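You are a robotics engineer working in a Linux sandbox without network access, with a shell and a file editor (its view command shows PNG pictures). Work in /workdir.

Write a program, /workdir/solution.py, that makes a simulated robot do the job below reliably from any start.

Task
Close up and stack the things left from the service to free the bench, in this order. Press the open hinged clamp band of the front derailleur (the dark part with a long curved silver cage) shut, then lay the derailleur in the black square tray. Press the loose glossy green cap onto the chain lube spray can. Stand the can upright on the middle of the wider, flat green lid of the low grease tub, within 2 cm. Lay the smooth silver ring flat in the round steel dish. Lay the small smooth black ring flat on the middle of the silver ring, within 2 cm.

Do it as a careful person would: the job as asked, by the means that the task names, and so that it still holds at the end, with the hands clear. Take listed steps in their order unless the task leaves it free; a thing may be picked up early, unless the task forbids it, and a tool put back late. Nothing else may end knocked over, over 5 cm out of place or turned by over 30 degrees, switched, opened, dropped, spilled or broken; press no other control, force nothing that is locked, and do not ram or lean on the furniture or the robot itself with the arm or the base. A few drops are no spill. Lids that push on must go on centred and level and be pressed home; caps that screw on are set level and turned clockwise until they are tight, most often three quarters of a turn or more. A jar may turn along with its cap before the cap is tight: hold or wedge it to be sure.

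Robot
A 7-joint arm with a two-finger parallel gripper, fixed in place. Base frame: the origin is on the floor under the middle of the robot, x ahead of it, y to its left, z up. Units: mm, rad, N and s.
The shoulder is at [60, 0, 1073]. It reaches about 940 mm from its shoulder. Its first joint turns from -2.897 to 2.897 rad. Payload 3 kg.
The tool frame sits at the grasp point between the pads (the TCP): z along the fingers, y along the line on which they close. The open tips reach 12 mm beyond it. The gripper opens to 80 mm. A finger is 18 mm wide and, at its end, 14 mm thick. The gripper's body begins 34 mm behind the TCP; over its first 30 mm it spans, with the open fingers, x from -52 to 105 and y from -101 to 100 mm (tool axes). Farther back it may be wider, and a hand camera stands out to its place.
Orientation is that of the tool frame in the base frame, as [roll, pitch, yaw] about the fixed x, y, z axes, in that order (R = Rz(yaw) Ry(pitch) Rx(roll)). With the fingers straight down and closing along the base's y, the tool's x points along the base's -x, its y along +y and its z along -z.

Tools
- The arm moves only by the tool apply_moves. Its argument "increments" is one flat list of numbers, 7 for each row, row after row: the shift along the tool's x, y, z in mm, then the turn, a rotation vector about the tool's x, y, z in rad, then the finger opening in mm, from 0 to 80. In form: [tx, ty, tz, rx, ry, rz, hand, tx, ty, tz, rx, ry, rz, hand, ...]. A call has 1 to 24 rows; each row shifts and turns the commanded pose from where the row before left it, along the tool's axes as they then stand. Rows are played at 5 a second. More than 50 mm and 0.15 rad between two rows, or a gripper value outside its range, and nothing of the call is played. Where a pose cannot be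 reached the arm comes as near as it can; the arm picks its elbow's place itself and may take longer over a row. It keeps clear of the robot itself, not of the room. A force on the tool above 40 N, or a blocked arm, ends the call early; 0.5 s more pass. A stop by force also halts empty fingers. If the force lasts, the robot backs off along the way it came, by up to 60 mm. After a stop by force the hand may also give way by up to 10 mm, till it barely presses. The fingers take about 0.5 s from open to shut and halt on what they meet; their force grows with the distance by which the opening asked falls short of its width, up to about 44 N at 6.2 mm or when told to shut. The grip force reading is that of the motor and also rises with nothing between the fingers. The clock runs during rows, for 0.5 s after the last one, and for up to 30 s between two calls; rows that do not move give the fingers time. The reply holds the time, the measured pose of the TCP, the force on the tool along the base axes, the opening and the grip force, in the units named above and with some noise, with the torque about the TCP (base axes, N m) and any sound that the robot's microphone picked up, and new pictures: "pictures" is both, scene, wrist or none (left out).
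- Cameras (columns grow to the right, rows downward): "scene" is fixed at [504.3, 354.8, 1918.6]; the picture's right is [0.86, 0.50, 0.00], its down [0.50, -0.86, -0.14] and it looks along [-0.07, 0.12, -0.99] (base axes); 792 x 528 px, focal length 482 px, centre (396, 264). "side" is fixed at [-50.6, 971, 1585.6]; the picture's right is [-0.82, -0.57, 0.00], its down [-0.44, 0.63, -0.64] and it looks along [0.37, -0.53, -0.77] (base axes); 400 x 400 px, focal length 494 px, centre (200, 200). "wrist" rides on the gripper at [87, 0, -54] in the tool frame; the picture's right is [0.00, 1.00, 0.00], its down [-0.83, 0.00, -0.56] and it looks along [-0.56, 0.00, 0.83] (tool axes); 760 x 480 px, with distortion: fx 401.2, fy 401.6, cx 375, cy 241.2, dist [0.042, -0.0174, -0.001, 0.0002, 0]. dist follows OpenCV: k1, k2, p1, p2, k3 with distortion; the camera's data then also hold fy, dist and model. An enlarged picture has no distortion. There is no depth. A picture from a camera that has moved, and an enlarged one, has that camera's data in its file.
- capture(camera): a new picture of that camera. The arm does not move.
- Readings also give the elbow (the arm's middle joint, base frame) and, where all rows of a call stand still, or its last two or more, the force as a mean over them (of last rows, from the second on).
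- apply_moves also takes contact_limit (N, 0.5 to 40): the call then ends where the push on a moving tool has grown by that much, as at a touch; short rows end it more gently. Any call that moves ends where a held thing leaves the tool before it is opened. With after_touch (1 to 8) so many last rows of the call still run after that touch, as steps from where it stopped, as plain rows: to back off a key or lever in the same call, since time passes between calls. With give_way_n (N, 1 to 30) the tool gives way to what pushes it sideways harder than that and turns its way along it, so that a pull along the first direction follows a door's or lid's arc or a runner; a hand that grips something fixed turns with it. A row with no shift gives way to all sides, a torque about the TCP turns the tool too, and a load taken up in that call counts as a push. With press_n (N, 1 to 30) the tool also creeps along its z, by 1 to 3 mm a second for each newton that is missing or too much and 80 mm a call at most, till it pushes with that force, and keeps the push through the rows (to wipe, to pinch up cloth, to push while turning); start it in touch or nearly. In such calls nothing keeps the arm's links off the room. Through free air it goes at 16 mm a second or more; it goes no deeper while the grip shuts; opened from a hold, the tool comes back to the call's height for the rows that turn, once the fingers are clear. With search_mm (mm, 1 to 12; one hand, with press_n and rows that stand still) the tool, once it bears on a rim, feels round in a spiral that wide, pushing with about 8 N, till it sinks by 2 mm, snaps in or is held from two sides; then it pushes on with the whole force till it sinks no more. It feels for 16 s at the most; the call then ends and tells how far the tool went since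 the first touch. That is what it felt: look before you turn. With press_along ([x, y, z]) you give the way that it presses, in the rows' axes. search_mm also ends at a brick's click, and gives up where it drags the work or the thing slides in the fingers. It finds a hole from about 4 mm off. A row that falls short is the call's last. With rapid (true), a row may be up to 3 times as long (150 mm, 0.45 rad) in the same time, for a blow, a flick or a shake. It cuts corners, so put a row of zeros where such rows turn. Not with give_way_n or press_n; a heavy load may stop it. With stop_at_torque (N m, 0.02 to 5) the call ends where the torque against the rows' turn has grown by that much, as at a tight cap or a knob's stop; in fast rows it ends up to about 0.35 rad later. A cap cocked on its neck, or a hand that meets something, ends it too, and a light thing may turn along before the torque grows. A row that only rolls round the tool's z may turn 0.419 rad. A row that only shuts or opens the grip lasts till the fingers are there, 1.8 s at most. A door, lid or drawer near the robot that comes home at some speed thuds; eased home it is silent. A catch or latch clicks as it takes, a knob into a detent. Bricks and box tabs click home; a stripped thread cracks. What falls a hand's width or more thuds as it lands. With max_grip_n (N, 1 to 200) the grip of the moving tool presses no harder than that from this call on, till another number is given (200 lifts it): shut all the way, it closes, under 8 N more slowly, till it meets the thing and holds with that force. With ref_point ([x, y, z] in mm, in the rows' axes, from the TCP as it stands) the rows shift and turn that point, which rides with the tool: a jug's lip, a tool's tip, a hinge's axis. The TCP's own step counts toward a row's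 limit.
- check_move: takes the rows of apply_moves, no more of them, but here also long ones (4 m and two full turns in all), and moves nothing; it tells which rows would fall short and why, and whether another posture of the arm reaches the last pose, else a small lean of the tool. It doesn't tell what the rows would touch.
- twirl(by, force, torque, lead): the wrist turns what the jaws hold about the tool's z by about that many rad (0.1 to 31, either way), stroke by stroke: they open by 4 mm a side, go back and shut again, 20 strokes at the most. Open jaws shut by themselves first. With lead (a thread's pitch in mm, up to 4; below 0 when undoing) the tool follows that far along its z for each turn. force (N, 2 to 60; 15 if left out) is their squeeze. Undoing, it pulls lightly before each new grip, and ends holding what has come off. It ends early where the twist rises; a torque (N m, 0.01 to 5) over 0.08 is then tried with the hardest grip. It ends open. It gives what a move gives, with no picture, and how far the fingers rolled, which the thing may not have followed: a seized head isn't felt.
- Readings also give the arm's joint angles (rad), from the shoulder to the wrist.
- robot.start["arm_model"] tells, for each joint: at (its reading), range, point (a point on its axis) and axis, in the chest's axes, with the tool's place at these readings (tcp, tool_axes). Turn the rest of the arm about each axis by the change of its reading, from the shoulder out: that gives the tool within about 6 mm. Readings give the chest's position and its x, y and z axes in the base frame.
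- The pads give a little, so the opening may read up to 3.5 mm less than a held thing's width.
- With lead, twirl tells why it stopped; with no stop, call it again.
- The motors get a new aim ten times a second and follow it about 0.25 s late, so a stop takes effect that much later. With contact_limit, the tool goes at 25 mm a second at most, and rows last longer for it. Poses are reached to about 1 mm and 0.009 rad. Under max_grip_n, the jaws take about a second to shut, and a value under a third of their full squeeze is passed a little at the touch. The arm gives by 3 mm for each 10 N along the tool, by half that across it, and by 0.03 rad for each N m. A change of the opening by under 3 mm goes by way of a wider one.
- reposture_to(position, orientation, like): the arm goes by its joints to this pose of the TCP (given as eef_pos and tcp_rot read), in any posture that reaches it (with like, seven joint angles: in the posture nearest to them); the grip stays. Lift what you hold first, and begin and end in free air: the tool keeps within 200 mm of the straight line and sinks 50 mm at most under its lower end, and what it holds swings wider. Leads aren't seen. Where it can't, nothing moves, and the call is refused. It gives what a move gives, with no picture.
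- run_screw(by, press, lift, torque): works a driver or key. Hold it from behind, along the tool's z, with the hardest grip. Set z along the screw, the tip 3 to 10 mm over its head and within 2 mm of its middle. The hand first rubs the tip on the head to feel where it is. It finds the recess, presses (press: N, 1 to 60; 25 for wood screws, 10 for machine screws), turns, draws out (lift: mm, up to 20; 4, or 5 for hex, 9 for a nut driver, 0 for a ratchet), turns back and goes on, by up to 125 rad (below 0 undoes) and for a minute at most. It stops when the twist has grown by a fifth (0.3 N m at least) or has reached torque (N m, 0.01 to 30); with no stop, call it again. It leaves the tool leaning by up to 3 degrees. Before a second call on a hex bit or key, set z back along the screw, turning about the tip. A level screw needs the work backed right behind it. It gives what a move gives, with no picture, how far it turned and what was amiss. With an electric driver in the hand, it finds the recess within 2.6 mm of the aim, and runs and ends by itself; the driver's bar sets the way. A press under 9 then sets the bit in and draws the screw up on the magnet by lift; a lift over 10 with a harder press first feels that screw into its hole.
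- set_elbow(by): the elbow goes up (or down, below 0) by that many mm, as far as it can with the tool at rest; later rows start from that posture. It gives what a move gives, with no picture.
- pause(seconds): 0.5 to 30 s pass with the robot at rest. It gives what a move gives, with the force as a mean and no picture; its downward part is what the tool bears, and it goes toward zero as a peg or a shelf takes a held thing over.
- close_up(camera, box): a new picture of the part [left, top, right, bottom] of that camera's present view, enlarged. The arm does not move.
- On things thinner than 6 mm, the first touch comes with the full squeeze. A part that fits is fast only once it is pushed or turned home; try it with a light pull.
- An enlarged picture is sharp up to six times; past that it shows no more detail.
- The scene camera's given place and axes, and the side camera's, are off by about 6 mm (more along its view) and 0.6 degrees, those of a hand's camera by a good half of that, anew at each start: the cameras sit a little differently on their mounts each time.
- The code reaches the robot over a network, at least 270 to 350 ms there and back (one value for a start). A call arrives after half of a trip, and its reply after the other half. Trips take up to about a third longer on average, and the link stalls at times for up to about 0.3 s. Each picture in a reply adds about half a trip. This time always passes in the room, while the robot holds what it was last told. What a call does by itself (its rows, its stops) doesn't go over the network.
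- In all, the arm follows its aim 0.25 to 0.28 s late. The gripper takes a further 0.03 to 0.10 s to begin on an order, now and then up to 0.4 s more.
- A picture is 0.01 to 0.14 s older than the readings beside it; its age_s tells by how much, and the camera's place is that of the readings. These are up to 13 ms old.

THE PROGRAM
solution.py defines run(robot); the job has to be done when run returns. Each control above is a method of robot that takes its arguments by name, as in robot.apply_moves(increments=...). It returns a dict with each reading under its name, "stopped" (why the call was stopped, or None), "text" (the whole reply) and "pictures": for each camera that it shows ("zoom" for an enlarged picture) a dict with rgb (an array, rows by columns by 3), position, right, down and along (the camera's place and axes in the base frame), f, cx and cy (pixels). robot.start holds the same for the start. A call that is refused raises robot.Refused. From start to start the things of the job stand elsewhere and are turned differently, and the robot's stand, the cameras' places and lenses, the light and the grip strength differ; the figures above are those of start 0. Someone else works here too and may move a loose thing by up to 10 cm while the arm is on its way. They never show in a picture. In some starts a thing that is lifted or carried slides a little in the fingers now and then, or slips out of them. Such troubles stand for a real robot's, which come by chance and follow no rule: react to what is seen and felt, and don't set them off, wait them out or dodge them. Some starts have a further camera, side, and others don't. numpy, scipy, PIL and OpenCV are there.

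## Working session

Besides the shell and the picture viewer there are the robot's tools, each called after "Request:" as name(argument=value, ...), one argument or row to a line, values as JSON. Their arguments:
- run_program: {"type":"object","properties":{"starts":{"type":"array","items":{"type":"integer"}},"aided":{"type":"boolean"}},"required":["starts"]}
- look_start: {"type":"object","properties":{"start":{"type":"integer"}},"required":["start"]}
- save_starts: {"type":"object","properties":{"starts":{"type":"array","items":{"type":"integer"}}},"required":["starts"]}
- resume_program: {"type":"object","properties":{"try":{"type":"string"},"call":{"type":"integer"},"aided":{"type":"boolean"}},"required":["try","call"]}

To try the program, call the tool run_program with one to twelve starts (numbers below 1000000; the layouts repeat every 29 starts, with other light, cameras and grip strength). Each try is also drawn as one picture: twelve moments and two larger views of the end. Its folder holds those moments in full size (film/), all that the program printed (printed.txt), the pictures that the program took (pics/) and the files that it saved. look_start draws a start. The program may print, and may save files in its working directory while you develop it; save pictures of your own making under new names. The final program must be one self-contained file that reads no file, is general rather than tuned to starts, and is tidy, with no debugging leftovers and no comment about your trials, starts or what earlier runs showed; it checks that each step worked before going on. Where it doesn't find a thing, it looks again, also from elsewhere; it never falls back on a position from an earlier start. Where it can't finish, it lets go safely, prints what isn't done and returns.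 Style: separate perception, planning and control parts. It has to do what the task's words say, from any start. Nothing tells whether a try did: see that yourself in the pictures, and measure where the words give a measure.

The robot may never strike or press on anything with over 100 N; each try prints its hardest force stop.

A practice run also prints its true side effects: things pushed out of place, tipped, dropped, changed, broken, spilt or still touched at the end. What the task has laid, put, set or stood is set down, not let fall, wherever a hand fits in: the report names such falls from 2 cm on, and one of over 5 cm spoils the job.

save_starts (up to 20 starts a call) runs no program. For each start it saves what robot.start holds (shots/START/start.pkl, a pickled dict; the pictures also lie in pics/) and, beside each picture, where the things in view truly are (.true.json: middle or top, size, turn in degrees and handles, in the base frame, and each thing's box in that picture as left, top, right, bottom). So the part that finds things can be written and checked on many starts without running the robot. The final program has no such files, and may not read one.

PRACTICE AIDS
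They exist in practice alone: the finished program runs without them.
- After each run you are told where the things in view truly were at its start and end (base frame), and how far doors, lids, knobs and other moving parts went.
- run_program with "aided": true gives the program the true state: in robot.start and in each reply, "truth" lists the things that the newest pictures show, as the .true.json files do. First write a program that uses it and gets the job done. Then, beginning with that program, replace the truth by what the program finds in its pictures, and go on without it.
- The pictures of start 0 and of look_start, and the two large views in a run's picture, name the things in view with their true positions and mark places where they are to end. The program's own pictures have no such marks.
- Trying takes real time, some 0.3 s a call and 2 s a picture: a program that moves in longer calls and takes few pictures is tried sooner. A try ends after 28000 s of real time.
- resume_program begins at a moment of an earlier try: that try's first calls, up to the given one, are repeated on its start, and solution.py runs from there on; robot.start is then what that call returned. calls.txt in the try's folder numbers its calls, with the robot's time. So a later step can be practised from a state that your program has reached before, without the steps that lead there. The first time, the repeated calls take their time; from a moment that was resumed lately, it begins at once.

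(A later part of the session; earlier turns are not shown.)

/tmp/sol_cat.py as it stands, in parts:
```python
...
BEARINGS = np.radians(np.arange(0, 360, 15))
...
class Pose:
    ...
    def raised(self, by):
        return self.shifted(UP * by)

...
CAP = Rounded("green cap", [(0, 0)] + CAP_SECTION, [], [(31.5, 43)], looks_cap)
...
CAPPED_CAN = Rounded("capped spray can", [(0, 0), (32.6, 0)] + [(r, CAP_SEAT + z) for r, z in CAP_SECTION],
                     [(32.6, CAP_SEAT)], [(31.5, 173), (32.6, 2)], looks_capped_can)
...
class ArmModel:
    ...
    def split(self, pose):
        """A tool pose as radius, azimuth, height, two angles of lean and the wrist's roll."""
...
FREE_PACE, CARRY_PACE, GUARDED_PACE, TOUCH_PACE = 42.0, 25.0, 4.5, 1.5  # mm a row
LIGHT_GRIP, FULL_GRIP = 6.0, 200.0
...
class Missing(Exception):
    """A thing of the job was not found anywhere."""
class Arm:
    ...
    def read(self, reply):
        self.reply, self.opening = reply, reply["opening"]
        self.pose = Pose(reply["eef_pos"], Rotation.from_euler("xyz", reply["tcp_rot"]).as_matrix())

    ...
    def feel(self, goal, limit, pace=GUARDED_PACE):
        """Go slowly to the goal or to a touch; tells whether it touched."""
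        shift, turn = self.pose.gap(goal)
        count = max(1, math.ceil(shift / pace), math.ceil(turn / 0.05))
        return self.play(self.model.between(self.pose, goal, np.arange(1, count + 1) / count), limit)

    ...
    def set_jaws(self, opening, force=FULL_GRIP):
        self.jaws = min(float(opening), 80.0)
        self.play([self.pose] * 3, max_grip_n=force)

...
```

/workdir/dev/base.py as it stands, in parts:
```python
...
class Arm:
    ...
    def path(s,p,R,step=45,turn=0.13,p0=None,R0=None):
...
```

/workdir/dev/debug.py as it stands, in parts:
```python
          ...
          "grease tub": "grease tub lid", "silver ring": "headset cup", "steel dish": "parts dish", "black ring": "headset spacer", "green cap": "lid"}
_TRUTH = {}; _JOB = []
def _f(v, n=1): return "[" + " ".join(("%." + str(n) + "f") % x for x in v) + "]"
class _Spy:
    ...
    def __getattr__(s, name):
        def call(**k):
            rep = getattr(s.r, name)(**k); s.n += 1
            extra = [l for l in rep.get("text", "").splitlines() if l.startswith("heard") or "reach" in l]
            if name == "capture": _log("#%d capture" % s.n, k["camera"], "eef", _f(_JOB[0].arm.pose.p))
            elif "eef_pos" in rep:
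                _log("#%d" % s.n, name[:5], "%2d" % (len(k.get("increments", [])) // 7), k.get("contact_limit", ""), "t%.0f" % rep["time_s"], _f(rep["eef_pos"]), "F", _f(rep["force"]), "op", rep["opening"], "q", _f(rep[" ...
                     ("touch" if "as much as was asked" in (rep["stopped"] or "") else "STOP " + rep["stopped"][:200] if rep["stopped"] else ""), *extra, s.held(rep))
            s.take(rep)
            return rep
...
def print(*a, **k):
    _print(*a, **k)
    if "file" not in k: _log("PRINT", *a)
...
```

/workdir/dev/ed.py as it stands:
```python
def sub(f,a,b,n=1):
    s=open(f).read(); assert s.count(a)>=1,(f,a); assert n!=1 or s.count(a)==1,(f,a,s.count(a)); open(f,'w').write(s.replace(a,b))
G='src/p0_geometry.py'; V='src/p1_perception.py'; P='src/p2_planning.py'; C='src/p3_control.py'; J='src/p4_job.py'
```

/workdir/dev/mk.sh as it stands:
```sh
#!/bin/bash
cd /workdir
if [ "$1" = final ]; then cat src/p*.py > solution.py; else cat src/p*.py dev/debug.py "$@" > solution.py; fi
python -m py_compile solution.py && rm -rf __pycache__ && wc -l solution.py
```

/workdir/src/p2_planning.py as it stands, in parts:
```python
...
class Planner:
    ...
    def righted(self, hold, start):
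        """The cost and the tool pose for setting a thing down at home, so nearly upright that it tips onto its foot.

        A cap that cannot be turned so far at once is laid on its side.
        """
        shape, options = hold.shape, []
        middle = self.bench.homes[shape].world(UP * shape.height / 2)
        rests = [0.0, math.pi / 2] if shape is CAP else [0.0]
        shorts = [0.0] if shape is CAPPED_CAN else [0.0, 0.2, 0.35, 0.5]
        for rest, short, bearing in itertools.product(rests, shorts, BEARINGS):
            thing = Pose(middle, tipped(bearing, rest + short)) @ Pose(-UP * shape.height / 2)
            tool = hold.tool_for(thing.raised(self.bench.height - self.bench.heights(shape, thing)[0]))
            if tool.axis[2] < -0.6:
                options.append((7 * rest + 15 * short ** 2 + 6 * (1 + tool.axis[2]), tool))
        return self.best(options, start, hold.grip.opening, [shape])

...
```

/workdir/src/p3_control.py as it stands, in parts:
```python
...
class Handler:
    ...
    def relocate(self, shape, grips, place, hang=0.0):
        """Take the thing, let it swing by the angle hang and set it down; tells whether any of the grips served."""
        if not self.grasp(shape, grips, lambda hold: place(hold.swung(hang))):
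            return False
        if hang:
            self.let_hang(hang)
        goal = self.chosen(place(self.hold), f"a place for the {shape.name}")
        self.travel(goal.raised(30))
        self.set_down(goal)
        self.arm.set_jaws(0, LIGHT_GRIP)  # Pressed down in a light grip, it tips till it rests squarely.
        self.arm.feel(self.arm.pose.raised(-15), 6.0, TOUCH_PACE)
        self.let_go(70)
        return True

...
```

```bash
cd /workdir && python - <<'E'
import sys; sys.path.insert(0,'dev')
from ed import *
sub(P,'''        rests = [0.0, math.pi / 2] if shape is CAP else [0.0]
        shorts = [0.0] if shape is CAPPED_CAN else [0.0, 0.2, 0.35, 0.5]
        for rest, short, bearing in itertools.product(rests, shorts, BEARINGS):
''','''        aims = [(0.0, short) for short in ([0.0] if shape is CAPPED_CAN else [0.0, 0.2, 0.35, 0.5])]
        aims += [(math.pi / 2, short) for short in (0.0, 0.2, 0.33) if shape is CAP]
        for (rest, short), bearing in itertools.product(aims, BEARINGS):
''')
sub(C,'''        self.arm.set_jaws(0, LIGHT_GRIP)  # Pressed down in a light grip, it tips till it rests squarely.
        self.arm.feel(self.arm.pose.raised(-15), 6.0, TOUCH_PACE)
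''','')
sub('dev/debug.py','''            rep = getattr(s.r, name)(**k); s.n += 1
''','''            if s.n > _MAX_CALLS[0]: raise Missing("development limit on calls")
            rep = getattr(s.r, name)(**k); s.n += 1
''')
sub('dev/debug.py','_TRUTH = {}; _JOB = []','_TRUTH = {}; _JOB = []; _MAX_CALLS = [450]')
E
cat > dev/x_both.py <<'E'
E
sed -i 's/^_WHICH = .*/_WHICH = {DERAILLEUR: 2}; _STEPS = [0, 1]; _LATE = 0.0; _SEED = 0/' dev/x_slip.py; echo '_MAX_CALLS[0] = 260' > dev/x_max.py; dev/mk.sh dev/x_slip.py dev/x_max.py
```

```text
2115 solution.py
```

Request:
run_program(
  starts=[3,4,6,8,11,14],
  aided=true,
)

```text
start 3: the program ran to its end; ended at 500 s after 164 calls; force stops 0; side effects: jockey wheel tipped; jockey wheel was pushed out of place; picture: runs/057_start3/film.png
truly, at the start (base frame, mm): derailleur clamp band middle [742.0, -6.0, 798.0], turned to 100.0 degrees (shut 0.0, open 100.0); front derailleur middle [706.0, -31.0, 778.0], turned 163.0 degrees; gear tray top [791.0, -240.0, 763.0], turned 170.0 degrees; chain lube can middle [561.0, 667.0, 841.0], turned 141.0 degrees; grease tub lid middle [695.0, 460.0, 802.0], turned -90.0 degrees; headset cup middle [507.0, 118.0, 766.0], turned -84.0 degrees; parts dish top [662.0, 312.0, 774.0], turned -4.0 degrees; headset spacer middle [506.0, -51.0, 765.0], turned 81.0 degrees; derailleur cage middle [678.0, -7.0, 802.0], slid to -0.0 (shut 0.0, open 12.0); derailleur cable arm middle [652.0, -100.0, 798.0], turned to -0.0 degrees (shut 0.0, open 25.0)
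truly, at the end (base frame, mm): derailleur clamp band middle [796.0, -276.0, 790.0], turned to -0.0 degrees (shut 0.0, open 100.0); front derailleur middle [824.0, -276.0, 782.0], turned -1.0 degrees; gear tray top [792.0, -240.0, 763.0], turned 170.0 degrees; chain lube can middle [561.0, 667.0, 841.0], turned 141.0 degrees; grease tub lid middle [695.0, 460.0, 802.0], turned -90.0 degrees; headset cup middle [507.0, 118.0, 766.0], turned -84.0 degrees; parts dish top [662.0, 312.0, 774.0], turned -4.0 degrees; headset spacer middle [506.0, -51.0, 765.0], turned 81.0 degrees; derailleur cable arm middle [856.0, -195.0, 802.0], turned to -0.0 degrees (shut 0.0, open 25.0); derailleur cage middle [857.0, -291.0, 806.0], slid to -0.0 (shut 0.0, open 12.0); jockey wheel middle [775.0, -145.0, 788.0], turned -7.0 degrees; gear tray middle [792.0, -240.0, 777.0], turned 170.0 degrees; jockey wheel middle [845.0, -183.0, 767.0], turned -90.0 degrees; saddle middle [779.0, -470.0, 793.0], turned -167.0 degrees; kickstand foot middle [959.0, -355.0, 771.0], slid to 0.0 (shut 0.0, open 40.0); kickstand lock collar middle [962.0, -355.0, 771.0], turned to -0.0 degrees (shut 0.0, open 180.0)
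truly, parts that move: derailleur clamp band turns from 0 (shut) to 100 (open) degrees: 100 at the start, -0 to 100 on the way, -0 at the end; derailleur cage slides from 0 (shut) to 12 (open) mm: -0 at the start, -0 to -0 on the way, -0 at the end; derailleur cable arm turns from 0 (shut) to 25 (open) degrees: -0 at the start, -0 to -0 on the way, -0 at the end; kickstand foot slides from 0 (shut) to 40 (open) mm: 0 at the start, 0 to 0 on the way, 0 at the end; kickstand lock collar turns from 0 (shut) to 180 (open) degrees: -0 at the start, -0 to -0 on the way, -0 at the end; left pedal spindle turns from 0 (shut) to 360 (open) degrees: -0 at the start, -0 to -0 on the way, -0 at the end; bell lever turns from 0 (shut) to 20 (open) degrees: -0 at the start, -0 to -0 on the way, -0 at the end
lay the derailleur in the tray: deliberate slip at height 90
lay the derailleur in the tray: deliberate slip at height 103
All steps are done.

start 4: the program ran to its end; ended at 535 s after 182 calls; force stops 0; side effects: none; picture: runs/057_start4/film.png
truly, at the start (base frame, mm): derailleur clamp band middle [517.0, 486.0, 798.0], turned to 100.0 degrees (shut 0.0, open 100.0); front derailleur middle [494.0, 448.0, 778.0], turned -173.0 degrees; gear tray top [718.0, 312.0, 763.0], turned 145.0 degrees; chain lube can middle [11.0, 847.0, 841.0], turned 28.0 degrees; grease tub lid middle [166.0, 746.0, 802.0], turned -45.0 degrees; headset cup middle [384.0, 395.0, 766.0], turned 43.0 degrees; parts dish top [215.0, 526.0, 774.0], turned -127.0 degrees; headset spacer middle [390.0, 573.0, 765.0], turned 163.0 degrees; derailleur cable arm middle [472.0, 363.0, 798.0], turned to -0.0 degrees (shut 0.0, open 25.0); derailleur cage middle [458.0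, 458.0, 802.0], slid to -0.0 (shut 0.0, open 12.0); steel parts dish middle [215.0, 526.0, 781.0], turned -127.0 degrees; 16-tooth sprocket middle [559.0, 544.0, 761.0], turned -45.0 degrees; worn brake pad middle [473.0, 624.0, 765.0], turned -55.0 degrees
truly, at the end (base frame, mm): derailleur clamp band middle [697.0, 297.0, 790.0], turned to 0.0 degrees (shut 0.0, open 100.0); front derailleur middle [686.0, 272.0, 782.0], turned -115.0 degrees; gear tray top [718.0, 312.0, 763.0], turned 145.0 degrees; chain lube can middle [11.0, 847.0, 841.0], turned 28.0 degrees; grease tub lid middle [166.0, 746.0, 802.0], turned -45.0 degrees; headset cup middle [384.0, 395.0, 766.0], turned 43.0 degrees; parts dish top [215.0, 526.0, 774.0], turned -127.0 degrees; headset spacer middle [390.0, 573.0, 765.0], turned 163.0 degrees; derailleur cage middle [658.0, 247.0, 806.0], slid to -0.0 (shut 0.0, open 12.0); gear tray middle [718.0, 312.0, 777.0], turned 145.0 degrees; derailleur cable arm middle [747.0, 209.0, 802.0], turned to -0.0 degrees (shut 0.0, open 25.0); jockey wheel middle [729.0, 377.0, 767.0], turned -95.0 degrees; jockey wheel middle [790.0, 342.0, 767.0], turned -115.0 degrees; 16-tooth sprocket middle [559.0, 544.0, 761.0], turned -45.0 degrees; saddle middle [883.0, 148.0, 793.0], turned -122.0 degrees; kickstand foot middle [929.0, 357.0, 771.0], slid to 0.0 (shut 0.0, open 40.0)
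truly, parts that move: derailleur clamp band turns from 0 (shut) to 100 (open) degrees: 100 at the start, -0 to 100 on the way, 0 at the end; derailleur cable arm turns from 0 (shut) to 25 (open) degrees: -0 at the start, -0 to -0 on the way, -0 at the end; derailleur cage slides from 0 (shut) to 12 (open) mm: -0 at the start, -0 to -0 on the way, -0 at the end; left pedal spindle turns from 0 (shut) to 360 (open) degrees: -0 at the start, -0 to -0 on the way, -0 at the end; right pedal spindle turns from 0 (shut) to 360 (open) degrees: -0 at the start, -0 to -0 on the way, -0 at the end; bell lever turns from 0 (shut) to 20 (open) degrees: -0 at the start, -0 to -0 on the way, -0 at the end; kickstand foot slides from 0 (shut) to 40 (open) mm: 0 at the start, 0 to 0 on the way, 0 at the end; kickstand lock collar turns from 0 (shut) to 180 (open) degrees: -0 at the start, -0 to -0 on the way, -0 at the end
lay the derailleur in the tray: deliberate slip at height 92
lay the derailleur in the tray: deliberate slip at height 87
All steps are done.

start 6: the program ran to its end; ended at 515 s after 167 calls; force stops 0; side effects: none; picture: runs/057_start6/film.png
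truly, at the start (base frame, mm): derailleur clamp band middle [466.0, 218.0, 798.0], turned to 100.0 degrees (shut 0.0, open 100.0); front derailleur middle [509.0, 227.0, 778.0], turned -40.0 degrees; gear tray top [747.0, 199.0, 763.0], turned 49.0 degrees; chain lube can middle [9.0, 740.0, 841.0], turned 146.0 degrees; grease tub lid middle [202.0, 569.0, 802.0], turned -45.0 degrees; headset cup middle [429.0, 160.0, 766.0], turned 101.0 degrees; parts dish top [281.0, 373.0, 774.0], turned 162.0 degrees; headset spacer middle [457.0, 326.0, 765.0], turned -117.0 degrees; derailleur cage middle [526.0, 194.0, 802.0], slid to -0.0 (shut 0.0, open 12.0); derailleur cable arm middle [586.0, 269.0, 798.0], turned to -0.0 degrees (shut 0.0, open 25.0)
truly, at the end (base frame, mm): derailleur clamp band middle [751.0, 223.0, 790.0], turned to 0.0 degrees (shut 0.0, open 100.0); front derailleur middle [756.0, 196.0, 782.0], turned -81.0 degrees; gear tray top [764.0, 193.0, 763.0], turned 50.0 degrees; chain lube can middle [9.0, 740.0, 841.0], turned 146.0 degrees; grease tub lid middle [202.0, 569.0, 802.0], turned -45.0 degrees; headset cup middle [429.0, 160.0, 766.0], turned 101.0 degrees; parts dish top [281.0, 373.0, 774.0], turned 162.0 degrees; headset spacer middle [457.0, 326.0, 765.0], turned -117.0 degrees; derailleur cage middle [747.0, 160.0, 806.0], slid to -0.0 (shut 0.0, open 12.0); gear tray middle [764.0, 193.0, 777.0], turned 50.0 degrees; derailleur cable arm middle [842.0, 178.0, 802.0], turned to -0.0 degrees (shut 0.0, open 25.0); jockey wheel middle [782.0, 120.0, 767.0], turned 150.0 degrees; jockey wheel middle [823.0, 177.0, 767.0], turned 170.0 degrees; 16-tooth sprocket middle [594.0, 368.0, 761.0], turned -45.0 degrees; 18-tooth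 sprocket middle [654.0, 442.0, 761.0], turned -25.0 degrees; kickstand foot middle [965.0, 180.0, 771.0], slid to 0.0 (shut 0.0, open 40.0)
truly, parts that move: derailleur clamp band turns from 0 (shut) to 100 (open) degrees: 100 at the start, -0 to 100 on the way, 0 at the end; derailleur cage slides from 0 (shut) to 12 (open) mm: -0 at the start, -0 to -0 on the way, -0 at the end; derailleur cable arm turns from 0 (shut) to 25 (open) degrees: -0 at the start, -0 to -0 on the way, -0 at the end; left pedal spindle turns from 0 (shut) to 360 (open) degrees: -0 at the start, -0 to -0 on the way, -0 at the end; bell lever turns from 0 (shut) to 20 (open) degrees: -0 at the start, -0 to -0 on the way, -0 at the end; lamp key slides from 0 (shut) to 2 (open) mm: -0 at the start, -0 to -0 on the way, -0 at the end; kickstand foot slides from 0 (shut) to 40 (open) mm: 0 at the start, 0 to 0 on the way, 0 at the end; kickstand lock collar turns from 0 (shut) to 180 (open) degrees: -0 at the start, -0 to -0 on the way, -0 at the end
lay the derailleur in the tray: deliberate slip at height 90
lay the derailleur in the tray: deliberate slip at height 90
All steps are done.

start 8: the program ran to its end; ended at 563 s after 194 calls; force stops 0; side effects: front mech was dropped, not set down; front derailleur was let fall 6 cm into its place; picture: runs/057_start8/film.png
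truly, at the start (base frame, mm): derailleur clamp band middle [650.0, 343.0, 798.0], turned to 100.0 degrees (shut 0.0, open 100.0); front derailleur middle [643.0, 299.0, 778.0], turned -151.0 degrees; gear tray top [835.0, 213.0, 763.0], turned -145.0 degrees; chain lube can middle [101.0, 786.0, 841.0], turned 116.0 degrees; grease tub lid middle [272.0, 640.0, 802.0], turned -45.0 degrees; headset cup middle [437.0, 269.0, 766.0], turned 65.0 degrees; parts dish top [436.0, 460.0, 774.0], turned -146.0 degrees; headset spacer middle [347.0, 357.0, 765.0], turned 33.0 degrees; lid middle [191.0, 530.0, 783.0], turned -45.0 degrees; steel parts dish middle [436.0, 460.0, 781.0], turned -146.0 degrees; grease tub middle [272.0, 640.0, 782.0], turned -45.0 degrees; left pedal middle [495.0, 608.0, 772.0], turned -33.0 degrees; left pedal spindle middle [542.0, 578.0, 772.0], turned to -0.0 degrees (shut 0.0, open 360.0)
truly, at the end (base frame, mm): derailleur clamp band middle [843.0, 174.0, 790.0], turned to -0.0 degrees (shut 0.0, open 100.0); front derailleur middle [862.0, 193.0, 782.0], turned 45.0 degrees; gear tray top [836.0, 213.0, 763.0], turned -145.0 degrees; chain lube can middle [101.0, 786.0, 841.0], turned 116.0 degrees; grease tub lid middle [272.0, 640.0, 802.0], turned -45.0 degrees; headset cup middle [437.0, 269.0, 766.0], turned 65.0 degrees; parts dish top [436.0, 460.0, 774.0], turned -146.0 degrees; headset spacer middle [347.0, 357.0, 765.0], turned 33.0 degrees; derailleur cage middle [897.0, 207.0, 806.0], slid to -0.0 (shut 0.0, open 12.0); derailleur cable arm middle [826.0, 273.0, 802.0], turned to -0.0 degrees (shut 0.0, open 25.0); gear tray middle [836.0, 213.0, 777.0], turned -145.0 degrees; jockey wheel middle [778.0, 246.0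, 767.0], turned -25.0 degrees; jockey wheel middle [832.0, 291.0, 767.0], turned -45.0 degrees; saddle middle [989.0, 42.0, 793.0], turned -122.0 degrees; kickstand foot middle [1035.0, 251.0, 771.0], slid to 0.0 (shut 0.0, open 40.0); kickstand lock collar middle [1037.0, 253.0, 771.0], turned to -0.0 degrees (shut 0.0, open 180.0)
truly, parts that move: derailleur clamp band turns from 0 (shut) to 100 (open) degrees: 100 at the start, -0 to 100 on the way, -0 at the end; left pedal spindle turns from 0 (shut) to 360 (open) degrees: -0 at the start, -0 to -0 on the way, -0 at the end; derailleur cage slides from 0 (shut) to 12 (open) mm: -0 at the start, -0 to -0 on the way, -0 at the end; right pedal spindle turns from 0 (shut) to 360 (open) degrees: -0 at the start, -0 to -0 on the way, -0 at the end; derailleur cable arm turns from 0 (shut) to 25 (open) degrees: -0 at the start, -0 to -0 on the way, -0 at the end; bell lever turns from 0 (shut) to 20 (open) degrees: -0 at the start, -0 to -0 on the way, -0 at the end; lamp key slides from 0 (shut) to 2 (open) mm: -0 at the start, -0 to -0 on the way, -0 at the end; kickstand foot slides from 0 (shut) to 40 (open) mm: 0 at the start, 0 to 0 on the way, 0 at the end
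lay the derailleur in the tray: deliberate slip at height 91
lay the derailleur in the tray: deliberate slip at height 103
All steps are done.

start 11: the program ran to its end; ended at 571 s after 184 calls; force stops 0; side effects: none; picture: runs/057_start11/film.png
truly, at the start (base frame, mm): derailleur clamp band middle [639.0, -108.0, 798.0], turned to 100.0 degrees (shut 0.0, open 100.0); front derailleur middle [627.0, -65.0, 778.0], turned 53.0 degrees; gear tray top [767.0, -252.0, 763.0], turned -4.0 degrees; chain lube can middle [470.0, 676.0, 841.0], turned 86.0 degrees; grease tub lid middle [645.0, 410.0, 802.0], turned -90.0 degrees; headset cup middle [663.0, 168.0, 766.0], turned 158.0 degrees; parts dish top [519.0, 213.0, 774.0], turned 23.0 degrees; headset spacer middle [494.0, -33.0, 765.0], turned 73.0 degrees; lid middle [510.0, 390.0, 783.0], turned -90.0 degrees; steel parts dish middle [519.0, 213.0, 781.0], turned 23.0 degrees
truly, at the end (base frame, mm): derailleur clamp band middle [772.0, -245.0, 790.0], turned to 0.1 degrees (shut 0.0, open 100.0); front derailleur middle [798.0, -237.0, 782.0], turned 17.0 degrees; gear tray top [762.0, -247.0, 763.0], turned -3.0 degrees; chain lube can middle [470.0, 676.0, 841.0], turned 86.0 degrees; grease tub lid middle [645.0, 410.0, 802.0], turned -90.0 degrees; headset cup middle [663.0, 168.0, 766.0], turned 158.0 degrees; parts dish top [519.0, 213.0, 774.0], turned 23.0 degrees; headset spacer middle [494.0, -33.0, 765.0], turned 73.0 degrees; derailleur cable arm middle [805.0, -150.0, 802.0], turned to -0.0 degrees (shut 0.0, open 25.0); derailleur cage middle [835.0, -241.0, 806.0], slid to -0.0 (shut 0.0, open 12.0); gear tray middle [762.0, -247.0, 777.0],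 turned -3.0 degrees; jockey wheel middle [787.0, -308.0, 767.0], turned 117.0 degrees; jockey wheel middle [724.0, -313.0, 767.0], turned 100.0 degrees; 16-tooth sprocket middle [780.0, -10.0, 761.0], turned -90.0 degrees; 18-tooth sprocket middle [875.0, 0.0, 761.0], turned -70.0 degrees; kickstand foot middle [909.0, -405.0, 771.0], slid to 0.0 (shut 0.0, open 40.0)
truly, parts that move: derailleur clamp band turns from 0 (shut) to 100 (open) degrees: 100 at the start, -0 to 100 on the way, 0.1 at the end; derailleur cable arm turns from 0 (shut) to 25 (open) degrees: -0 at the start, -0 to -0 on the way, -0 at the end; derailleur cage slides from 0 (shut) to 12 (open) mm: -0 at the start, -0 to -0 on the way, -0 at the end; left pedal spindle turns from 0 (shut) to 360 (open) degrees: -0 at the start, -0 to -0 on the way, -0 at the end; kickstand foot slides from 0 (shut) to 40 (open) mm: 0 at the start, 0 to 0 on the way, 0 at the end; bell lever turns from 0 (shut) to 20 (open) degrees: -0 at the start, -0 to -0 on the way, -0 at the end; lamp key slides from 0 (shut) to 2 (open) mm: -0 at the start, -0 to -0 on the way, -0 at the end; kickstand lock collar turns from 0 (shut) to 180 (open) degrees: -0 at the start, -0 to -0 on the way, -0 at the end
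lay the derailleur in the tray: deliberate slip at height 89
lay the derailleur in the tray: deliberate slip at height 89
All steps are done.

start 14: the program ran to its end; ended at 475 s after 162 calls; force stops 0; side effects: none; picture: runs/057_start14/film.png
truly, at the start (base frame, mm): derailleur clamp band middle [722.0, -79.0, 798.0], turned to 100.0 degrees (shut 0.0, open 100.0); front derailleur middle [683.0, -57.0, 778.0], turned 98.0 degrees; gear tray top [753.0, -237.0, 763.0], turned 89.0 degrees; chain lube can middle [527.0, 605.0, 841.0], turned -121.0 degrees; grease tub lid middle [695.0, 460.0, 802.0], turned -90.0 degrees; headset cup middle [533.0, -44.0, 766.0], turned -131.0 degrees; parts dish top [634.0, 269.0, 774.0], turned 107.0 degrees; headset spacer middle [592.0, 114.0, 765.0], turned 63.0 degrees; steel parts dish middle [634.0, 269.0, 781.0], turned 107.0 degrees; lid middle [560.0, 440.0, 783.0], turned -90.0 degrees; derailleur cable arm middle [598.0, -37.0, 798.0], turned to -0.0 degrees (shut 0.0, open 25.0); grease tub middle [695.0, 460.0, 782.0], turned -90.0 degrees; derailleur cage middle [693.0, -22.0, 802.0], slid to -0.0 (shut 0.0, open 12.0)
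truly, at the end (base frame, mm): derailleur clamp band middle [760.0, -248.0, 790.0], turned to 0.4 degrees (shut 0.0, open 100.0); front derailleur middle [746.0, -271.0, 782.0], turned -121.0 degrees; gear tray top [752.0, -246.0, 763.0], turned 89.0 degrees; chain lube can middle [527.0, 605.0, 841.0], turned -121.0 degrees; grease tub lid middle [695.0, 460.0, 802.0], turned -90.0 degrees; headset cup middle [533.0, -44.0, 766.0], turned -131.0 degrees; parts dish top [634.0, 269.0, 774.0], turned 107.0 degrees; headset spacer middle [592.0, 114.0, 765.0], turned 63.0 degrees; derailleur cage middle [717.0, -293.0, 806.0], slid to -0.0 (shut 0.0, open 12.0); gear tray middle [752.0, -246.0, 777.0], turned 89.0 degrees; derailleur cable arm middle [801.0, -340.0, 802.0], turned to -0.0 degrees (shut 0.0, open 25.0); jockey wheel middle [813.0, -219.0, 767.0], turned -151.0 degrees; jockey wheel middle [817.0, -290.0, 767.0], turned -171.0 degrees; saddle middle [779.0, -470.0, 793.0], turned -167.0 degrees; kickstand foot middle [959.0, -355.0, 771.0], slid to 0.0 (shut 0.0, open 40.0); kickstand lock collar middle [962.0, -354.0, 771.0], turned to -0.0 degrees (shut 0.0, open 180.0)
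truly, parts that move: derailleur clamp band turns from 0 (shut) to 100 (open) degrees: 100 at the start, -0 to 100 on the way, 0.4 at the end; derailleur cable arm turns from 0 (shut) to 25 (open) degrees: -0 at the start, -0 to -0 on the way, -0 at the end; derailleur cage slides from 0 (shut) to 12 (open) mm: -0 at the start, -0 to -0 on the way, -0 at the end; left pedal spindle turns from 0 (shut) to 360 (open) degrees: -0 at the start, -0 to -0 on the way, -0 at the end; bell lever turns from 0 (shut) to 20 (open) degrees: -0 at the start, -0 to -0 on the way, -0 at the end; kickstand foot slides from 0 (shut) to 40 (open) mm: 0 at the start, 0 to 0 on the way, 0 at the end; kickstand lock collar turns from 0 (shut) to 180 (open) degrees: -0 at the start, -0 to -0 on the way, -0 at the end
lay the derailleur in the tray: deliberate slip at height 91
lay the derailleur in the tray: deliberate slip at height 88
All steps are done.
```

```bash
cd /workdir; N=30 python dev/sum.py 057_start8 057_start3 | cut -c1-200; n=$(grep -n "deliberate" runs/057_start8/log.txt | tail -1 | cut -d: -f1); sed -n "$n,\$p" runs/057_start8/log.txt | sed 's/q \[[^]]*\]//' | cut -c1-170 | tail -62
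```

```text
== 057_start8
#11    80 #11 set_e 0 t50 [469.4 596.3 1026.1] F [-0.8 -0.1 -0.3] op 79.9 out of reach, approached as far as the arm can: row 1
#23    98 NOT seen spray can
#45    145 NOT seen black ring
#48    152 NOT seen black ring
#51    157 NOT seen black ring
#66    194 band truth 3.3
#97    270 #97 apply 12 t252 [810.3 193.3 851.0] F [-0.3 -0.2 0.7] op 80.0 | HELD true-tool [-21 -16 70] true-belief [-6 7 -65] tilt 0/4
#99    271 PRINT lay the derailleur in the tray: deliberate slip at height 91
#108   338 LOCATED derailleur [828.9 216.9 782.1] tilt 0 stands match [0.90 0.92] base 194 true [829.0, 217.0, 782.0] tilt 0
#138   429 #138 apply 13 t393 [832.3 107.7 862.3] F [0.5 -0.2 0.1] op 80.2 | HELD true-tool [-25 -48 81] true-belief [5 26 -74] tilt 0/5
#140   430 PRINT lay the derailleur in the tray: deliberate slip at height 103
#148   493 LOCATED derailleur [836.4 162.6 782.1] tilt 0 stands match [0.90 0.90] base 203 true [837.0, 163.0, 782.0] tilt 0
#177   566 band truth 3.5
== 057_start3
#30    117 #30 set_e 0 t92 [726.0 -238.3 1025.9] F [0.7 -0.8 0.4] op 79.9 out of reach, approached as far as the arm can: row 1
#49    164 seen derailleur [707.5 -30.6 760.0] yaw 164 tilt 0 match 0.68 share 1.00 err [0.5 -0.6]
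#64    207 #64 apply 22 t191 [771.8 -270.6 850.3] F [0.2 0.0 -1.0] op 79.8 | HELD true-tool [29 37 66] true-belief [-4 19 -60] tilt 3/0
#66    209 PRINT lay the derailleur in the tray: deliberate slip at height 90
#77    282 LOCATED derailleur [777.8 -225.2 784.6] tilt 3 match [0.91 0.93] base 217 true [778.0, -224.0, 784.0] tilt 3
#107   366 #107 apply 4 t330 [783.2 -273.1 863.2] F [-0.2 -1.2 0.5] op 80.1 | HELD true-tool [42 19 81] true-belief [-17 19 -77] tilt 0/5
#109   368 PRINT lay the derailleur in the tray: deliberate slip at height 103
#120   441 LOCATED derailleur [779.6 -228.5 781.9] tilt 0 stands match [0.92 0.91] base 203 true [780.0, -227.0, 782.0] tilt 0
  504    seen derailleur [836.6 162.2 763.7] yaw 57 tilt 0 match 0.90 share 1.00 err [-0.4 -0.8]
  504    band 0
  509    seen derailleur [836.6 162.2 763.7] yaw 57 tilt 0 match 0.90 share 1.00 err [-0.4 -0.8]
  513    seen derailleur [836.6 162.2 763.7] yaw 57 tilt 0 match 0.90 share 1.00 err [-0.4 -0.8]
  514    plan 6.49 the derailleur [812.48 0.14 830.18 0.00 -0.16 -2.43]
  519 #152 apply 18  t461 [865.4 113.0 1024.6] F [-0.2 -0.2 0.0] op 0.0   
  520 #153 apply  9  t464 [866.3 113.1 886.6] F [0.3 0.5 -0.1] op 0.0   
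  521 #154 capture wrist eef [866.3 113.1 886.6]
  525    seen derailleur [836.6 163.4 763.7] yaw 57 tilt 0 match 0.90 share 0.96 err [-0.4 0.4]
  527 #155 apply 13 7.0 t470 [862.9 112.7 828.8] F [-0.5 0.0 0.2] op 0.0   
  528 #156 apply  1 7.0 t472 [864.0 114.4 830.0] F [0.4 -0.3 0.4] op 0.0   
  530 #157 apply 20 15.0 t476 [812.2 147.9 810.7] F [-0.4 -1.6 0.3] op 0.0   
  530 #158 apply  4  t478 [812.6 149.1 820.2] F [-0.5 0.4 0.0] op 0.0   
  531 #159 apply  4 7.0 t480 [825.8 137.3 821.1] F [-0.7 0.4 -0.5] op 0.0   
  533 #160 apply 22 10.0 t484 [827.0 139.1 811.7] F [-0.7 0.1 2.8] op 0.0  touch 
  534 #161 apply  3  t485 [825.8 137.3 890.2] F [-0.2 0.0 -1.2] op 0.0   
  535 #162 apply  6  t488 [827.9 138.9 1026.3] F [-0.3 -0.6 -1.1] op 0.0   
  536 #163 apply 18  t492 [795.4 146.6 1024.5] F [-0.8 -0.5 -1.0] op 0.0   
  537 #164 apply  1  t493 [796.7 147.3 1024.5] F [-0.3 -0.8 -0.2] op 0.0   
  538 #165 capture wrist eef [796.7 147.3 1024.5]
  539    seen black tray [835.8 212.0 760.2] yaw 35 tilt 0 match 0.89 share 1.00 err [-0.2 -1.0]
  543    seen derailleur [837.3 161.7 763.7] yaw 57 tilt 0 match 0.92 share 1.00 err [0.3 -1.3]
  546    grip derailleur 2 ('[-26.2 -14.0 24.0]', 'rel 0.00', 'w 16')
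  546    plan 13.86 the derailleur [786.06 0.17 787.67 0.00 -0.08 0.74]
  548 #166 apply  1  t501 [796.6 147.4 1025.2] F [-0.2 -0.2 -1.1] op 26.0   
  550 #167 apply 19  t506 [834.3 131.8 1026.9] F [0.4 -1.0 0.3] op 26.0   
  551 #168 apply 10  t508 [834.5 132.7 876.9] F [-0.1 -0.1 0.0] op 26.0   
  552 #169 capture wrist eef [834.5 132.7 876.9]
  554    seen derailleur [837.2 162.4 763.7] yaw 58 tilt 0 match 0.89 share 0.94 err [0.2 -0.6]
  556 #170 apply 11 7.0 t514 [835.1 130.9 827.9] F [-0.4 -0.5 0.4] op 26.0   
  556 #171 apply  1 7.0 t515 [833.9 130.9 826.5] F [-0.7 -0.1 -0.3] op 26.0   
  557 #172 apply  1 7.0 t516 [834.2 130.7 827.8] F [0.0 -0.7 0.3] op 26.0   
  558 #173 apply 14 6.0 t519 [834.8 132.7 787.1] F [0.0 -0.6 -0.6] op 26.0   
  559 #174 apply  3  t522 [834.8 132.5 787.5] F [0.7 -0.8 -0.2] op 15.9   
  560 #175 apply  3  t523 [834.7 132.6 787.5] F [0.6 0.5 0.6] op 15.8   
  562 #176 apply  6  t525 [835.5 132.0 802.6] F [-0.5 -0.2 -2.4] op 15.8   | HELD true-tool [16 27 5] true-belief [-2 0 1] tilt 2/0
  564    plan 69.75 the black tray [808.23 0.20 787.45 -0.02 -0.15 0.99]
  566 #177 apply  4  t528 [835.3 132.2 851.3] F [0.2 0.4 -1.6] op 15.8   | HELD true-tool [15 27 6] true-belief [-1 0 0] tilt 4/0
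  566       band truth 3.5
  567 #178 apply  3  t530 [850.6 164.6 851.0] F [-0.2 -0.5 -1.7] op 15.8   | HELD true-tool [15 28 6] true-belief [-0 1 -0] tilt 9/5
  568 #179 apply  1  t531 [851.6 163.5 847.0] F [-0.3 -0.2 -0.9] op 15.8   | HELD true-tool [15 27 6] true-belief [-1 0 -0] tilt 9/5
  569 #180 capture wrist eef [851.6 163.5 847.0]
  570    seen black tray [835.0 212.8 760.2] yaw 35 tilt 0 match 0.87 share 0.26 err [-1.0 -0.2]
  572 #181 apply  1  t533 [850.5 164.7 847.9] F [0.3 -0.4 -1.3] op 15.8   | HELD true-tool [15 28 5] true-belief [-1 1 0] tilt 8/5
  573 #182 apply  5 7.0 t535 [850.5 166.0 830.0] F [-0.1 -0.7 -1.1] op 15.8   | HELD true-tool [15 27 6] true-belief [-1 1 0] tilt 8/4
  574 #183 apply  1 7.0 t536 [851.1 164.6 828.2] F [0.0 0.5 -1.5] op 15.8   | HELD true-tool [15 27 6] true-belief [-1 0 0] tilt 8/5
  575 #184 apply  1 7.0 t537 [850.2 164.7 829.3] F [0.0 0.1 -1.4] op 15.8   | HELD true-tool [14 27 6] true-belief [-0 0 -0] tilt 8/5
  579 #185 apply 24 9.0 t542 [851.6 162.5 793.3] F [0.6 0.1 -1.9] op 15.8   | HELD true-tool [16 27 6] true-belief [-1 1 -0] tilt 8/5
  581 #186 apply 16 9.0 t545 [852.4 162.3 788.4] F [0.5 0.0 1.6] op 15.8  touch | HELD true-tool [15 27 4] true-belief [-1 0 2] tilt 7/5
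  581       band truth 0.0
  582 #187 apply  3  t547 [851.2 162.7 788.7] F [-0.5 0.1 -0.4] op 26.0   
  582       truth front derailleur [862.0, 193.0, 782.0] 45.0 tilt 0 was [861.0, 192.0, 786.0]
  582 #188 apply  6  t549 [852.3 162.1 817.3] F [-0.4 0.3 -0.3] op 26.0   
  583 #189 apply  4  t550 [851.5 162.7 907.9] F [-0.1 -0.5 -0.5] op 26.0   
  584 #190 apply  5  t552 [852.6 162.4 1025.6] F [-0.2 -0.2 -0.8] op 26.0   
  585 #191 apply 12  t555 [796.9 175.8 1024.7] F [-0.3 0.6 0.3] op 26.0   
  585 #192 apply  1  t556 [797.1 175.9 1025.0] F [-0.3 -1.1 -0.1] op 26.0   
  586 #193 capture wrist eef [797.1 175.9 1025.0]
  590    seen derailleur [862.6 192.3 763.7] yaw 45 tilt 0 match 0.90 share 1.00 err [0.6 -0.7]
  591 #194 pause  0  t563 [797.0 175.9 1025.0] F [0.9 0.3 -0.1] op 26.0   
  591 PRINT All steps are done.
  591 end
```

```bash
cd /workdir && for r in 052_start* 053_start1 053_start7 057_start*; do :; done; python - <<'E'
import glob,re,numpy as np
for d in sorted(glob.glob('/workdir/runs/05[01237]_*')):
    L=open(d+'/log.txt').read().splitlines(); out=[]; 
    last={}
    for i,l in enumerate(L):
        if 'deliberate' in l or ('PRINT' in l and 'left the' in l):
            what='black ring' if 'the black ring on' in l else 'silver ring' if 'silver ring in' in l else 'derailleur' if 'derailleur' in l else None
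            if not what: continue
            for m in L[i:]:
                x=re.search(r'LOCATED %s \[(.*?)\]'%what,m) or re.search(r'   seen %s \[(.*?)\]'%what,m)
                if x: last[what]=(np.array(x.group(1).split(),float),l.split(':')[-1][-22:]); break
    for what,(p,t) in last.items():
        f=[re.search(r'   seen %s \[(.*?)\]'%what,m) for m in L]; f=[x for x in f if x][-1]; f=np.array(f.group(1).split(),float)
        out.append('%s landed %.0f from final (z %.0f)%s'%(what,np.linalg.norm((p-f)[:2]),p[2],t))
    print(d.split('/')[-1],out,[l[6:60] for l in L if 'PRINT' in l][-1:])
E
ls runs/052_start1; cat runs/057_start8/calls.txt | head -3
```

```text
calls.txt
film
film.png
log.txt
pics
printed.txt
solution.py
1 28.9 s apply_moves
2 32.9 s apply_moves
3 33.9 s apply_movesTraceback (most recent call last):
  File "<stdin>", line 3, in <module>
FileNotFoundError: [Errno 2] No such file or directory: '/workdir/runs/050_start126/log.txt'
```

```bash
cd /workdir && python - <<'E'
import glob,re,numpy as np
for d in sorted(glob.glob('/workdir/runs/05[1237]_*')):
    L=open(d+'/log.txt').read().splitlines(); out=[]; 
    last={}
    for i,l in enumerate(L):
        if 'deliberate' in l or ('PRINT' in l and 'left the' in l):
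            what='black ring' if 'the black ring on' in l else 'silver ring' if 'silver ring in' in l else 'derailleur' if 'derailleur' in l else None
            if not what: continue
            for m in L[i:]:
                x=re.search(r'LOCATED %s \[(.*?)\]'%what,m) or re.search(r'   seen %s \[(.*?)\]'%what,m)
                if x: last[what]=(np.array(x.group(1).split(),float),l.split(':')[-1][-22:]); break
    for what,(p,t) in last.items():
        f=[re.search(r'   seen %s \[(.*?)\]'%what,m) for m in L]; f=[x for x in f if x][-1]; f=np.array(f.group(1).split(),float)
        out.append('%s landed %.0f from final (z %.0f)%s'%(what,np.linalg.norm((p-f)[:2]),p[2],t))
    print(d.split('/')[-1],out,[l[6:40] for l in L if 'PRINT' in l][-1:])
E
grep -l "left the" runs/0[0-4]*/printed.txt runs/050*/printed.txt | while read f; do echo $f $(grep "left the" $f | cut -c1-45); done
```

```text
051_start1 ['silver ring landed 39 from final (z 779)ate slip at height 103'] ['PRINT Not done: lay the black ring']
051_start13 ['silver ring landed 35 from final (z 779)ate slip at height 105'] ['PRINT Not done: lay the black ring']
051_start16 ['silver ring landed 7 from final (z 779)ate slip at height 105'] ['PRINT Not done: lay the black ring']
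051_start4 ['silver ring landed 32 from final (z 779)ate slip at height 106', 'black ring landed 41 from final (z 778)rate slip at height 95'] ['PRINT All steps are done.']
051_start7 ['silver ring landed 1 from final (z 766)s now the measured one'] ['PRINT Not done: lay the silver rin']
051_start9 ['silver ring landed 3 from final (z 781)s now the measured one', 'black ring landed 1 from final (z 767)rate slip at height 94'] ['PRINT Not done: lay the black ring']
052_start1 ['silver ring landed 22 from final (z 780)ate slip at height 103', 'black ring landed 12 from final (z 790)rate slip at height 96'] ['PRINT All steps are done.']
052_start13 ['silver ring landed 39 from final (z 780)ate slip at height 105', 'black ring landed 139 from final (z 765)rate slip at height 94'] ['PRINT All steps are done.']
052_start16 ['silver ring landed 9 from final (z 779)ate slip at height 102', 'black ring landed 30 from final (z 786)rate slip at height 94'] ['PRINT All steps are done.']
052_start20 ['silver ring landed 4 from final (z 795)ate slip at height 102'] ['PRINT Not done: lay the silver rin']
052_start7 ['silver ring landed 1 from final (z 767)ate slip at height 103'] ['PRINT Not done: lay the silver rin']
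052_start9 ['silver ring landed 39 from final (z 780)ate slip at height 103', 'black ring landed 41 from final (z 779)rate slip at height 97'] ['PRINT All steps are done.']
053_start1 ['silver ring landed 38 from final (z 779)ate slip at height 103', 'black ring landed 10 from final (z 790)rate slip at height 97'] ['PRINT All steps are done.']
053_start20 ['silver ring landed 508 from final (z 818)ate slip at height 103'] ['PRINT Not done: lay the silver rin']
053_start7 ['silver ring landed 8 from final (z 779)ate slip at height 102', 'black ring landed 15 from final (z 792)rate slip at height 97'] ['PRINT All steps are done.']
057_start11 ['derailleur landed 64 from final (z 781)rate slip at height 89'] ['PRINT All steps are done.']
057_start14 ['derailleur landed 73 from final (z 793)rate slip at height 88'] ['PRINT All steps are done.']
057_start3 ['derailleur landed 65 from final (z 782)ate slip at height 103'] ['PRINT All steps are done.']
057_start4 ['derailleur landed 60 from final (z 782)rate slip at height 87'] ['PRINT All steps are done.']
057_start6 ['derailleur landed 142 from final (z 779)rate slip at height 90'] ['PRINT All steps are done.']
057_start8 ['derailleur landed 40 from final (z 782)ate slip at height 103'] ['PRINT All steps are done.']
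runs/012_start7/printed.txt press the cap onto the can: stopped in row 10 lay the silver ring in the dish: stopped in r
runs/016_start9/printed.txt lay the silver ring in the dish: stopped in r lay the silver ring in the dish: stopped in r
runs/019_start21/printed.txt lay the silver ring in the dish: stopped in r
runs/019_start27/printed.txt stand the can on the grease tub: stopped in r
runs/019_start28/printed.txt lay the silver ring in the dish: stopped in r
runs/026_start3/printed.txt press the cap onto the can: stopped in row 11
runs/030_start14/printed.txt lay the derailleur in the tray: stopped in ro lay the derailleur in the tray: stopped in ro
runs/039_start111/printed.txt press the cap onto the can: stopped in row 11 press the cap onto the can: stopped in row 8:
runs/048_start2/printed.txt stand the can on the grease tub: stopped in r
runs/049_start123/printed.txt lay the silver ring in the dish: stopped in r
runs/049_start125/printed.txt lay the black ring on the silver ring: stoppe
runs/049_start126/printed.txt stand the can on the grease tub: stopped in r
runs/049_start128/printed.txt press the cap onto the can: stopped in row 11
runs/049_start129/printed.txt lay the black ring on the silver ring: stoppe
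runs/050_start126/printed.txt 354.0 [140.7, 856.1, 1020.4] [ 0.26 0.44 -0.
```

```bash
cd /workdir && for s in 3 4 11 14; do echo == $s; n=$(grep -n "grip derailleur" runs/057_start$s/log.txt | tail -1 | cut -d: -f1); sed -n "$n,\$p" runs/057_start$s/log.txt | grep "HELD\|truth front" | sed 's/q \[[^]]*\]//; s/F \[[^]]*\]//' | cut -c1-140; done; grep -n "hey\|thud" runs/057_start8/log.txt | cut -c1-60
```

```text
== 3
  518 #147 apply  6  t461 [779.4 -257.8 801.3]  op 15.8   | HELD true-tool [15 27 4] true-belief [-0 1 0] tilt 0/0
  523 #148 apply  4  t464 [778.3 -258.0 859.8]  op 15.8   | HELD true-tool [15 27 4] true-belief [-0 1 1] tilt 0/0
  526 #149 apply 12  t468 [794.1 -288.4 860.0]  op 15.8   | HELD true-tool [15 28 4] true-belief [1 1 1] tilt 5/5
  527 #150 apply  1  t468 [794.1 -289.9 846.1]  op 15.8   | HELD true-tool [14 28 4] true-belief [1 1 1] tilt 4/4
  530 #152 apply  1  t471 [794.1 -289.7 846.1]  op 15.8   | HELD true-tool [14 28 4] true-belief [1 0 1] tilt 4/4
  531 #153 apply  4 7.0 t472 [794.6 -289.0 828.7]  op 15.8   | HELD true-tool [14 27 4] true-belief [1 0 0] tilt 5/5
  536 #154 apply 24 9.0 t478 [794.9 -290.0 792.4]  op 15.8   | HELD true-tool [14 27 4] true-belief [1 0 0] tilt 5/5
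  538 #155 apply 17 9.0 t480 [795.2 -290.3 787.1]  op 15.8  touch | HELD true-tool [15 27 4] true-belief [1 1 1] tilt 4/5
  539       truth front derailleur [824.0, -276.0, 782.0] -1.0 tilt 0 was [823.0, -276.0, 785.0]
== 4
  547 #161 apply  6  t488 [693.4 302.1 801.9]  op 15.7   | HELD true-tool [-14 -27 6] true-belief [1 1 -0] tilt 0/0
  551 #162 apply  3  t491 [691.6 300.8 850.1]  op 15.7   | HELD true-tool [-14 -27 5] true-belief [1 1 0] tilt 0/0
  556 #163 apply 24  t497 [685.4 305.8 850.7]  op 15.7   | HELD true-tool [-14 -27 6] true-belief [-0 -1 -0] tilt 0/0
  558 #164 apply  7  t499 [684.7 304.5 849.8]  op 15.7   | HELD true-tool [-14 -27 6] true-belief [-1 -1 -0] tilt 0/0
  559 #165 apply  1  t500 [684.9 303.4 847.8]  op 15.7   | HELD true-tool [-14 -27 6] true-belief [-0 -1 -0] tilt 0/0
  563 #167 apply  1  t503 [682.7 304.3 847.3]  op 15.7   | HELD true-tool [-14 -27 5] true-belief [0 -1 0] tilt 0/0
  565 #168 apply  4 7.0 t505 [682.0 304.4 830.2]  op 15.7   | HELD true-tool [-14 -27 5] true-belief [-0 -1 0] tilt 0/0
  566 #169 apply  1 7.0 t506 [684.5 304.3 829.3]  op 15.7   | HELD true-tool [-13 -27 5] true-belief [-1 -1 0] tilt 1/1
  567 #170 apply  1 7.0 t507 [683.3 303.6 829.8]  op 15.7   | HELD true-tool [-14 -27 6] true-belief [-1 -1 -0] tilt 0/0
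  571 #171 apply 24 9.0 t512 [683.7 303.5 794.1]  op 15.7   | HELD true-tool [-14 -27 6] true-belief [-0 -1 -1] tilt 0/0
  573 #172 apply 17 9.0 t515 [684.4 302.3 787.6]  op 15.7  touch | HELD true-tool [-14 -27 6] true-belief [0 -1 -0] tilt 0/0
== 11
  585 #166 apply  6  t529 [770.0 -200.0 800.0]  op 15.8   | HELD true-tool [15 27 3] true-belief [-1 0 1] tilt 0/0
  588 #167 apply  3  t532 [770.2 -201.2 847.0]  op 15.8   | HELD true-tool [14 27 3] true-belief [-1 0 1] tilt 0/0
  593 #168 apply 24  t537 [777.0 -253.3 846.1]  op 15.8   | HELD true-tool [14 27 3] true-belief [1 0 1] tilt 0/0
  595 #169 apply  6  t539 [776.9 -259.5 847.2]  op 15.8   | HELD true-tool [14 27 3] true-belief [1 0 1] tilt 0/0
  595 #170 apply  1  t540 [777.1 -259.6 844.8]  op 15.8   | HELD true-tool [14 27 3] true-belief [1 0 2] tilt 0/0
  599 #172 apply  1  t543 [777.2 -260.8 845.6]  op 15.8   | HELD true-tool [15 27 3] true-belief [1 0 2] tilt 0/0
  600 #173 apply  5 7.0 t545 [776.1 -259.3 827.2]  op 15.8   | HELD true-tool [15 27 3] true-belief [1 1 1] tilt 0/0
  604 #174 apply 24 9.0 t550 [776.6 -259.2 790.5]  op 15.8   | HELD true-tool [15 27 2] true-belief [1 1 2] tilt 1/0
  606 #175 apply 17 9.0 t553 [776.5 -259.3 785.3]  op 15.8  touch | HELD true-tool [15 27 3] true-belief [1 1 1] tilt 0/0
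== 14
  517 #146 apply  6  t437 [740.4 -211.7 810.6]  op 15.6   | HELD true-tool [-14 -28 8] true-belief [-2 1 -1] tilt 24/25
  522 #147 apply  6  t441 [739.9 -212.3 890.7]  op 15.6   | HELD true-tool [-14 -27 7] true-belief [-1 0 -1] tilt 24/25
  527 #148 apply 19  t445 [748.9 -242.0 890.7]  op 15.6   | HELD true-tool [-14 -27 8] true-belief [0 -1 -2] tilt 3/0
  528 #149 apply  3  t446 [748.0 -241.4 847.8]  op 15.6   | HELD true-tool [-14 -27 9] true-belief [0 -1 -2] tilt 3/0
  533 #151 apply  1  t449 [749.3 -241.9 848.0]  op 15.6   | HELD true-tool [-14 -27 9] true-belief [-0 -1 -2] tilt 3/0
  535 #152 apply  5 7.0 t451 [748.7 -241.1 830.6]  op 15.6   | HELD true-tool [-13 -27 9] true-belief [-0 -1 -2] tilt 3/0
  541 #153 apply 24 9.0 t456 [748.4 -242.4 795.7]  op 15.6   | HELD true-tool [-14 -27 7] true-belief [-0 -1 -0] tilt 1/1
  543 #154 apply 17 9.0 t459 [748.5 -241.7 789.7]  op 15.6  touch | HELD true-tool [-14 -27 7] true-belief [-0 -1 -0] tilt 0/0
```

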